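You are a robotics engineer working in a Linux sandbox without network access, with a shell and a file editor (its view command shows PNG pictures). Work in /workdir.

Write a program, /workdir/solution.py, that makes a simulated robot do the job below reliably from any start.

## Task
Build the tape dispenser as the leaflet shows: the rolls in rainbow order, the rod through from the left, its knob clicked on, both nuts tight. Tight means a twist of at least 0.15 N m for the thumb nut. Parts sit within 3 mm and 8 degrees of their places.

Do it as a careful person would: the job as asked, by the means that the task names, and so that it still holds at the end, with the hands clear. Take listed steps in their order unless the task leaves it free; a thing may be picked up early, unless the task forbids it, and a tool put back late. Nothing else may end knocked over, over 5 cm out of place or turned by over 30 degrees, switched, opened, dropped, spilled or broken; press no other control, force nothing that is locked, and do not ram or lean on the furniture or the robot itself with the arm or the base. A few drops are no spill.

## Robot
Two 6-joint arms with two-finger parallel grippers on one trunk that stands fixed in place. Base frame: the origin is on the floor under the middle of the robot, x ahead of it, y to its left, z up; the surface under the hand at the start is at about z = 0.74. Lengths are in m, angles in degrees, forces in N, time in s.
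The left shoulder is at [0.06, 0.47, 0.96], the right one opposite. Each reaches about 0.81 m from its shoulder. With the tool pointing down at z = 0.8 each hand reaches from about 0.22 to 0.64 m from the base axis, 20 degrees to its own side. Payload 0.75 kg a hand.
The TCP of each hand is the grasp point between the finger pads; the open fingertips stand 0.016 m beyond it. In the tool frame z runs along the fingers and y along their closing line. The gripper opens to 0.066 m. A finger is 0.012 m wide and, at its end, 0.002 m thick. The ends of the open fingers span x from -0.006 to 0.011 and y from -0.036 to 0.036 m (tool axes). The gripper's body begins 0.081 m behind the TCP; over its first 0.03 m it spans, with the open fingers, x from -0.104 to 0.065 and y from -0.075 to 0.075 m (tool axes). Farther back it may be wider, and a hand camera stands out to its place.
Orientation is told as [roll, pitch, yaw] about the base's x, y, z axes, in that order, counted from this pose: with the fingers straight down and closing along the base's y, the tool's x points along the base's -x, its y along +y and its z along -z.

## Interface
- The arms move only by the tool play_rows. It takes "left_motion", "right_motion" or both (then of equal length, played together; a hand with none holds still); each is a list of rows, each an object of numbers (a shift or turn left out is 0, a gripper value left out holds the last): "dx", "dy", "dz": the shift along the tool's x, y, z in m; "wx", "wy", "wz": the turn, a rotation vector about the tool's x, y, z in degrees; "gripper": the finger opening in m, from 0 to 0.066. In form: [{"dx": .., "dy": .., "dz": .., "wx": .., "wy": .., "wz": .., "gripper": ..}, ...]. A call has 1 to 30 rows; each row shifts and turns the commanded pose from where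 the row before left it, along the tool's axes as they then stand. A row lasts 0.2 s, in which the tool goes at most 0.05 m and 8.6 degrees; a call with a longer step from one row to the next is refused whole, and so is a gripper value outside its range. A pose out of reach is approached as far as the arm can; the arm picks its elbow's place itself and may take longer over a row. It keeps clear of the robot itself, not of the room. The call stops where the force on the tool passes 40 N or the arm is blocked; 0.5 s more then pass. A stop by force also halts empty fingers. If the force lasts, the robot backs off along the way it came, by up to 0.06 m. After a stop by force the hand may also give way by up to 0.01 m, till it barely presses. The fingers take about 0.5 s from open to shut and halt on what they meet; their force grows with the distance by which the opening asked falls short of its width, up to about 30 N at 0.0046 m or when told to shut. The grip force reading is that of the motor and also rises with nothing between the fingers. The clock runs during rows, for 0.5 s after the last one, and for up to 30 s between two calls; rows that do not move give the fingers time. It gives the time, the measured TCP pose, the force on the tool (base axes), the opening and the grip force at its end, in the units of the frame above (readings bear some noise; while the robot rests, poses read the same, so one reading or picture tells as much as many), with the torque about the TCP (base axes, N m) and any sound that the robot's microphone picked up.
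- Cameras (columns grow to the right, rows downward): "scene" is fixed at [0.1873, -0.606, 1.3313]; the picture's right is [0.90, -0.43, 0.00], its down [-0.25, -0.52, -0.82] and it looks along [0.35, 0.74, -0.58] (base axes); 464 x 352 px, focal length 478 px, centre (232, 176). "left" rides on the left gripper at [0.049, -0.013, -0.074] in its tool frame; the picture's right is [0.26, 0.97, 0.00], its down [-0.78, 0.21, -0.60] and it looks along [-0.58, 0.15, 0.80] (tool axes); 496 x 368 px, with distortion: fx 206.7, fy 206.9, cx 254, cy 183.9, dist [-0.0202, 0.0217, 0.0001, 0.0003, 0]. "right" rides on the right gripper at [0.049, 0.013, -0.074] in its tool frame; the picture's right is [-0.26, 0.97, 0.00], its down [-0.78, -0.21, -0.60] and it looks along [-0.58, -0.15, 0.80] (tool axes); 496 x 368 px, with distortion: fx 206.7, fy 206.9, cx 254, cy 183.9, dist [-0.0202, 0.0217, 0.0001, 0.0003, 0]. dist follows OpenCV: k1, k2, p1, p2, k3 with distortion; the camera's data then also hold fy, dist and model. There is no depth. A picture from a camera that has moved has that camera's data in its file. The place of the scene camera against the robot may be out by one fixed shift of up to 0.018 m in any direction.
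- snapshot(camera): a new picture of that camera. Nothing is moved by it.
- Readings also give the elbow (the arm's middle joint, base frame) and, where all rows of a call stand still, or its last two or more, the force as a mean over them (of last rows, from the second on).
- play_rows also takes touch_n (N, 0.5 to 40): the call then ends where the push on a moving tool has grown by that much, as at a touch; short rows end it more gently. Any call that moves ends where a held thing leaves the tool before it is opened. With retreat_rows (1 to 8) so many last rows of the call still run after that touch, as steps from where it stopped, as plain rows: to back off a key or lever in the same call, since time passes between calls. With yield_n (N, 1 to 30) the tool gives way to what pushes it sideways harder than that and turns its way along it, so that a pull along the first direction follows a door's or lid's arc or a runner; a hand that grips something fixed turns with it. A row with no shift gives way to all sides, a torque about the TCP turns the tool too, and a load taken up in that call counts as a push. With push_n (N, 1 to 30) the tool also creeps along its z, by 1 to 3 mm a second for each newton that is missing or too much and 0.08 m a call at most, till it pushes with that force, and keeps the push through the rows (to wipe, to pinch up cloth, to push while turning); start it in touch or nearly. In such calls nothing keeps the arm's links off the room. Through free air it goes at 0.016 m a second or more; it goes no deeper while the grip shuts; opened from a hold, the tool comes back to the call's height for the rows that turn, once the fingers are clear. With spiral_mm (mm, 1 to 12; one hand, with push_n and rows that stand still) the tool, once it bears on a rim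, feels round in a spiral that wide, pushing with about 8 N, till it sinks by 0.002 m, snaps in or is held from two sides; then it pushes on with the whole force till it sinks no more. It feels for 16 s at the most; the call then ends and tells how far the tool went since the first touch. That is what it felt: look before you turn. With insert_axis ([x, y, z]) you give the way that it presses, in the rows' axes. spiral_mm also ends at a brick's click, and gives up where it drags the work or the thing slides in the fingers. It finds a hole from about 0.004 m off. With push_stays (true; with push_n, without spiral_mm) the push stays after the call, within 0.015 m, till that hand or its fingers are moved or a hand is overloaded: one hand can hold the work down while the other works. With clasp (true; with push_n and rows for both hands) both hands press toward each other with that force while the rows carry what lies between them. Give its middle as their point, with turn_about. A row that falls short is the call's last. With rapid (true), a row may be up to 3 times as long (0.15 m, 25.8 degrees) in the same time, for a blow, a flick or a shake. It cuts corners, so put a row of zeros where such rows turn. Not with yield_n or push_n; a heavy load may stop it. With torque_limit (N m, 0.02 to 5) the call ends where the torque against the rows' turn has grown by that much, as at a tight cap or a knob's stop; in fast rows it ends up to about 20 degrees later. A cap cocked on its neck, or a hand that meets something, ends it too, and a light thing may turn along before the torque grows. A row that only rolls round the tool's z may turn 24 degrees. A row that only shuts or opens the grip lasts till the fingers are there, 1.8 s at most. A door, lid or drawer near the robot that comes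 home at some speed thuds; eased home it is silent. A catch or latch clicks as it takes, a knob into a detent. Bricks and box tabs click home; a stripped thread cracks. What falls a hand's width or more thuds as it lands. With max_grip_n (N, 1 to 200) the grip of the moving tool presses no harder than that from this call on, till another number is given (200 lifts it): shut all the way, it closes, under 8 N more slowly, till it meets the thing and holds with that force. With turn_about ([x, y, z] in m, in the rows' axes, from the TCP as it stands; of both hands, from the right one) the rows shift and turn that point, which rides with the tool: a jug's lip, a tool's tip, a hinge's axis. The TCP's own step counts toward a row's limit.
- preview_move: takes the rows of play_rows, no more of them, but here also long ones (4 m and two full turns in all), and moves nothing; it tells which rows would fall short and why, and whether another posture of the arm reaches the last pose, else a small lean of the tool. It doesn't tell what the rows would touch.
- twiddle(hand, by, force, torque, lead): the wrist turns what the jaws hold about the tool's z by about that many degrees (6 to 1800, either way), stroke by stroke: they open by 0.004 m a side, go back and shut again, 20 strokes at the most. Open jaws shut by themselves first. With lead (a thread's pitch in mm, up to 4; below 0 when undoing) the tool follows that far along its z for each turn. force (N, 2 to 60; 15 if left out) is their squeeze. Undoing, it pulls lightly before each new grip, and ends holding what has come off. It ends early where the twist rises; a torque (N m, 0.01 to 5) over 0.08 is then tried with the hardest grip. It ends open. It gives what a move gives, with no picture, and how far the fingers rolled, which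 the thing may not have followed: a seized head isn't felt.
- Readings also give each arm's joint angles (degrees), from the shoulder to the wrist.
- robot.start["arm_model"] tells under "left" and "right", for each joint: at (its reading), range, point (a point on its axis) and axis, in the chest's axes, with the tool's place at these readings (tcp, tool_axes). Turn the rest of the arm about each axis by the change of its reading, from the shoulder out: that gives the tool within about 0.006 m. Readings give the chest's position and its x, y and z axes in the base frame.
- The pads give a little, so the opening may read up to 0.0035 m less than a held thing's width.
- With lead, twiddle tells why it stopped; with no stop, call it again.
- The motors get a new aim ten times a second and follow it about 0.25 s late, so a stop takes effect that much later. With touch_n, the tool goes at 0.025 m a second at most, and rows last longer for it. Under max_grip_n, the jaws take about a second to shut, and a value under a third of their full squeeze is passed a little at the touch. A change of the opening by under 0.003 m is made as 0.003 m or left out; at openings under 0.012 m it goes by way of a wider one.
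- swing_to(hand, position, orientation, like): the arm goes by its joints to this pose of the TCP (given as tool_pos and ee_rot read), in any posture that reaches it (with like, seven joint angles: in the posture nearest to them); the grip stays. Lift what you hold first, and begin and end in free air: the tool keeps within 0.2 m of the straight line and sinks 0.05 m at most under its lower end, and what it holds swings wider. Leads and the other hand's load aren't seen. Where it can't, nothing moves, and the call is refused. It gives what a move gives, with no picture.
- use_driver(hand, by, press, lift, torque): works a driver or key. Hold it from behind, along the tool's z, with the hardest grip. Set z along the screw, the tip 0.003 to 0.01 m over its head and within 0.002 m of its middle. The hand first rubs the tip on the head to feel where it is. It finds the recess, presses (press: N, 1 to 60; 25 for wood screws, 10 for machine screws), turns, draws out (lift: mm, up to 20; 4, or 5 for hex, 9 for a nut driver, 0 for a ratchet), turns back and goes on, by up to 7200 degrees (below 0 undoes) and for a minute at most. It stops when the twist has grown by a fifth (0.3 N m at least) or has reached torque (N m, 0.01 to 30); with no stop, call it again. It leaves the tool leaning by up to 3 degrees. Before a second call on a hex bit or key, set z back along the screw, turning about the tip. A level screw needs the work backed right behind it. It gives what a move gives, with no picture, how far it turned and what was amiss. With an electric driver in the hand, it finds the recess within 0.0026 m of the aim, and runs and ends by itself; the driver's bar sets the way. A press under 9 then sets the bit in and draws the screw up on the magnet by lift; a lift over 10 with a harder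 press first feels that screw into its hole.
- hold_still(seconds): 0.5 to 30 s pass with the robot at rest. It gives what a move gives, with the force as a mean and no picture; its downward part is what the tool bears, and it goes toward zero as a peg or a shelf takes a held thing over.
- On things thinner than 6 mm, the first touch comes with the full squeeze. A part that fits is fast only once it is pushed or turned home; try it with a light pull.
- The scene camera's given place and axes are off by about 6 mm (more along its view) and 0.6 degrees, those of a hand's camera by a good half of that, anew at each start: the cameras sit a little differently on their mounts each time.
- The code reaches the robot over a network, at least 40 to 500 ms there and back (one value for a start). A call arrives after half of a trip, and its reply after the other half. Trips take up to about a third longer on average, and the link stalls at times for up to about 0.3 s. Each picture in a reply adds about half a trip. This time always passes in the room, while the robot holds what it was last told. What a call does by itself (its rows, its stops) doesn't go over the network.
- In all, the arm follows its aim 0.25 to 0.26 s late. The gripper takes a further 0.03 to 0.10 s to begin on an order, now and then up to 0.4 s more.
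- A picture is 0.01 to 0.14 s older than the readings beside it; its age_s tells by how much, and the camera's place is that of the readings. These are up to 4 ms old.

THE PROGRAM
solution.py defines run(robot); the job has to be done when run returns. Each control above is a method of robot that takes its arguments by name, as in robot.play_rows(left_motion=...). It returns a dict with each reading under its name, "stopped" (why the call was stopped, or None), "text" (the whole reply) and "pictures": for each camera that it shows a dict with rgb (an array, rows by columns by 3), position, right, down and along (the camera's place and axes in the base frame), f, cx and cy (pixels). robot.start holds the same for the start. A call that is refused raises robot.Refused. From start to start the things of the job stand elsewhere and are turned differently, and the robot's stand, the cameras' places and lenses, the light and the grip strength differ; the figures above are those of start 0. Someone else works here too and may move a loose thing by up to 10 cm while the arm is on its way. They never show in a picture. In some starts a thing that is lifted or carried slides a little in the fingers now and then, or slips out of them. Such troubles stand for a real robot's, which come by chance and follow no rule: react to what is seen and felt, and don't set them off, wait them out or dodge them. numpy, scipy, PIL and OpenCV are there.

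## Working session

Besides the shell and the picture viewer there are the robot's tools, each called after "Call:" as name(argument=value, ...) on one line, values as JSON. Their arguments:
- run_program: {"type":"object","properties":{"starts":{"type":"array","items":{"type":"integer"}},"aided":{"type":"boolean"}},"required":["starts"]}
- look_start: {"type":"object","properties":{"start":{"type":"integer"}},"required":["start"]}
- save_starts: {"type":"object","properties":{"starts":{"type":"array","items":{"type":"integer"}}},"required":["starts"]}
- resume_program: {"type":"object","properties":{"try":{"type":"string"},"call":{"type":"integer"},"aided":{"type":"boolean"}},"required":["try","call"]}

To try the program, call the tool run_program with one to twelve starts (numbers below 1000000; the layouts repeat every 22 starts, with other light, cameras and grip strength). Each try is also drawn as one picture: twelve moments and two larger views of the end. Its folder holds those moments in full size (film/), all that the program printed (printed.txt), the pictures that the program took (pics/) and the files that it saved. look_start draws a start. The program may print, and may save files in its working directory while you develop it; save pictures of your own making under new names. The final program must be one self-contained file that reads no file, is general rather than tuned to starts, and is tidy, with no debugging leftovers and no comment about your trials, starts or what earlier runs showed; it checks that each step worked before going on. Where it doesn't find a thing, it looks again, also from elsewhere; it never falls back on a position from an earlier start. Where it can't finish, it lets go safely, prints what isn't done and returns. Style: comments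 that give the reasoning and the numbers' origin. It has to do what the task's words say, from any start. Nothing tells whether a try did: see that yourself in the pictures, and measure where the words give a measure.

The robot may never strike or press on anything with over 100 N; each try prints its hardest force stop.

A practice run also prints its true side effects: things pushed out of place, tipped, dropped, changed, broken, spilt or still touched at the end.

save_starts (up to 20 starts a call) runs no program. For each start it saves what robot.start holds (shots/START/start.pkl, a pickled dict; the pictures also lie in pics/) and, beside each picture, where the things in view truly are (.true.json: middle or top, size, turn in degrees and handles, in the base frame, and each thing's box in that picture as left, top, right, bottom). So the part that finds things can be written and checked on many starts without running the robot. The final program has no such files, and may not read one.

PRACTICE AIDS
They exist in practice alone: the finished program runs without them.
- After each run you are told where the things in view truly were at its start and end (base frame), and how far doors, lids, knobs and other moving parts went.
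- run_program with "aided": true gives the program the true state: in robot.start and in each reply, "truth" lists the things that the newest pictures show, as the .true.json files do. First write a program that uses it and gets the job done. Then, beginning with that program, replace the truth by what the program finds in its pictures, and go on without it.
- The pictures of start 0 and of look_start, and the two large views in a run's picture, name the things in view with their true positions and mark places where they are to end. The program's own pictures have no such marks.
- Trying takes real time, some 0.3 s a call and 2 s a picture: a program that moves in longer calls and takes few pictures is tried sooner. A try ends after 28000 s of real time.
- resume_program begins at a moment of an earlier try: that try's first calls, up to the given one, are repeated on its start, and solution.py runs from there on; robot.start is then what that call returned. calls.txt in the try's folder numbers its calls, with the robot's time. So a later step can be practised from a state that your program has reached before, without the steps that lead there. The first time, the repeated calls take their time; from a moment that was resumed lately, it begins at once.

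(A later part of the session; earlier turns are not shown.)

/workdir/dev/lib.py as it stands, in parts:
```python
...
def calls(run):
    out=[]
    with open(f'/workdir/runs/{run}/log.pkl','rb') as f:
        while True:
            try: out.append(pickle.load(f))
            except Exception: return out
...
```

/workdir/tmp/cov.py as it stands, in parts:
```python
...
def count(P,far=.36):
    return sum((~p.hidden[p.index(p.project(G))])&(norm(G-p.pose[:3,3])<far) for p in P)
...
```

```bash
cd /workdir && cat > tmp/tr31.py <<'E'
import glob,re,cv2,numpy as np
ims=[]
for s in (104,113,106,110,107,114,115,108):
    L=[l.split() for l in open(f'runs/031_start{s}/calls.txt') if l[0].isdigit()]
    t=''.join('s' if l[3]=='snapshot' else 'p' for l in L)
    num=lambda f:int(f.split('/')[-1].split('_')[0])
    F=sorted(glob.glob(f'runs/031_start{s}/pics/*.png'),key=num)
    S=[m.start() for m in re.finditer('(p{1,5}s){17,}',t)]
    print(s,S,len(t),'snapshots',t.count('s'),'files',len(F),'last',num(F[-1]))
    F=F[-t.count('s'):]
    a=S[1]; m=re.search('(p{1,2}s){8}',t[a:]); a+=m.start()
    k=t[:a].count('s')
    for f in F[k-2:k]:
        im=cv2.resize(cv2.imread(f),(400,297)); cv2.putText(im,f'{s} #{num(f)}',(5,22),0,.7,(0,255,255),2); ims.append(im)
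cv2.imwrite('tmp/b.png',np.vstack([np.hstack(ims[i:i+4]) for i in range(0,16,4)]))
E
python tmp/tr31.py
```

```text
104 [0, 63, 1025] 1076 snapshots 308 files 311 last 1137
113 [0, 69, 1079] 1130 snapshots 301 files 304 last 1191
106 [0, 214, 1063] 1114 snapshots 316 files 319 last 1174
110 [0, 735, 939] 991 snapshots 288 files 291 last 1053
107 [0, 822, 1122] 1173 snapshots 313 files 316 last 1236
114 [0, 952, 1080] 1132 snapshots 321 files 324 last 1195
115 [0, 734, 1009] 1060 snapshots 307 files 310 last 1122
108 [0, 262, 663, 1122] 1173 snapshots 336 files 339 last 1237
```

View /workdir/tmp/b.png

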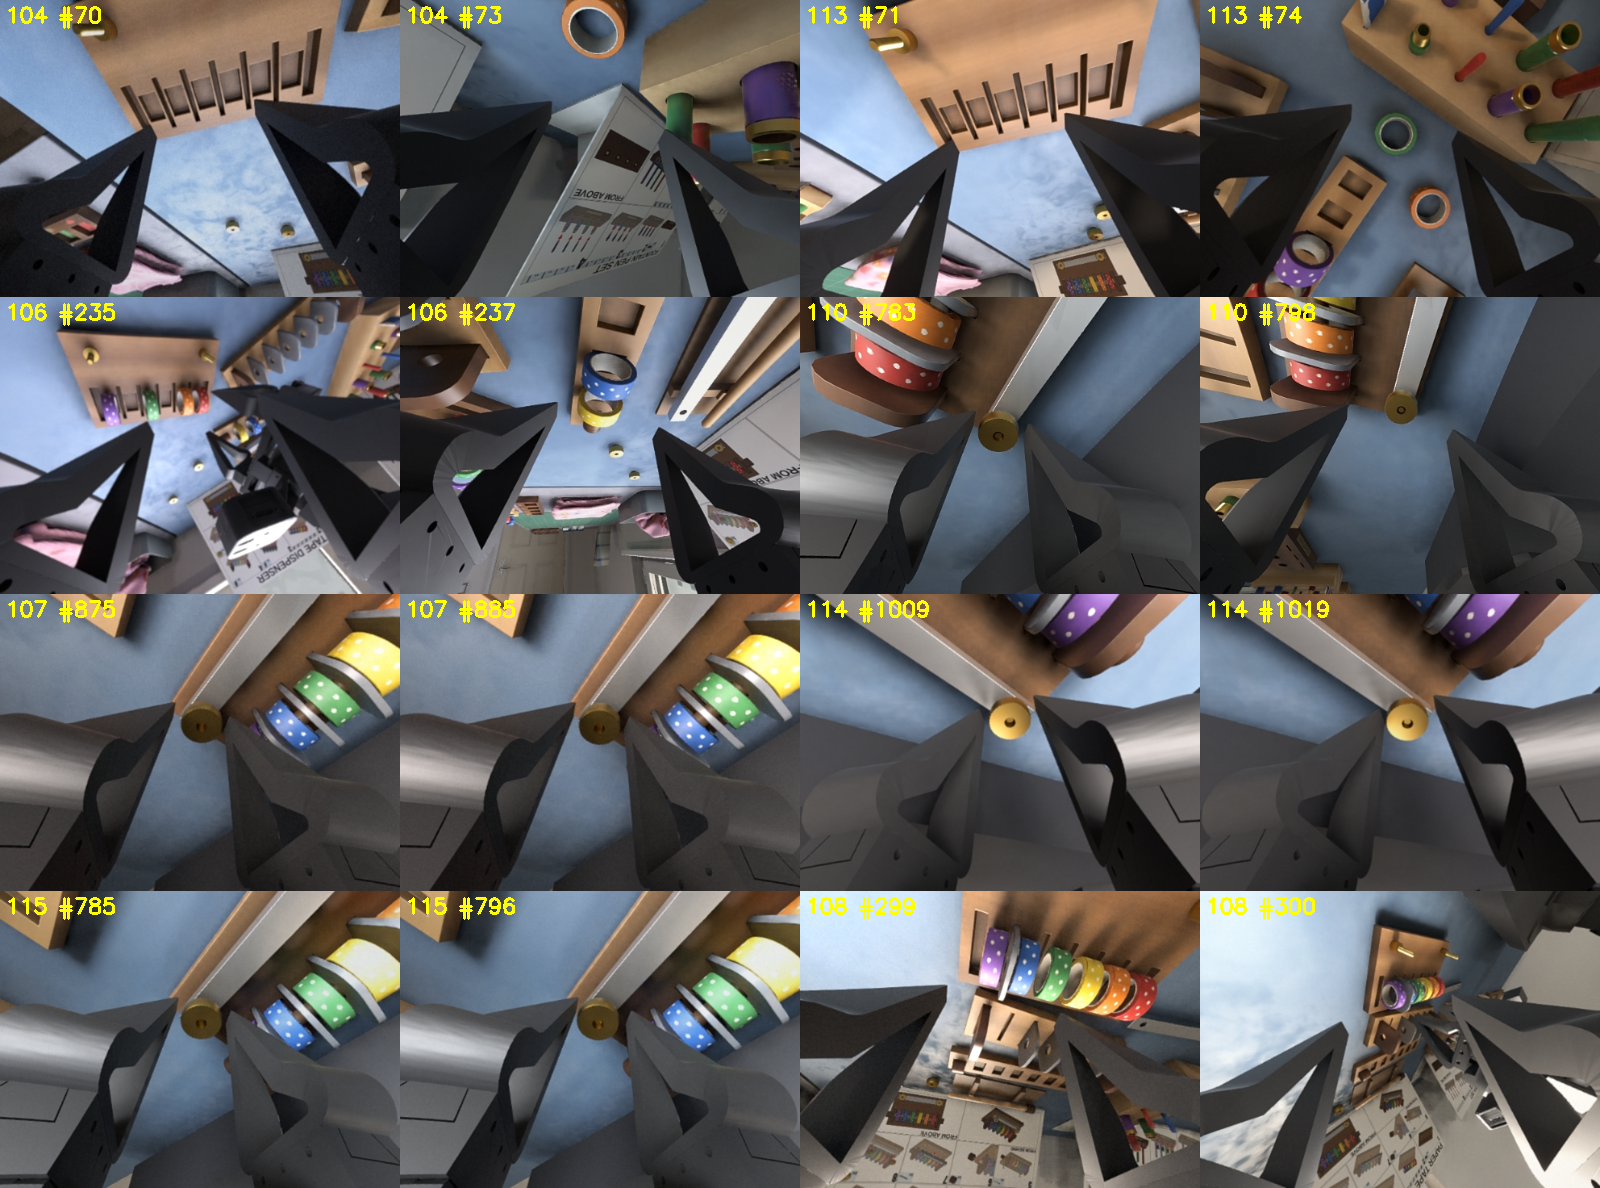

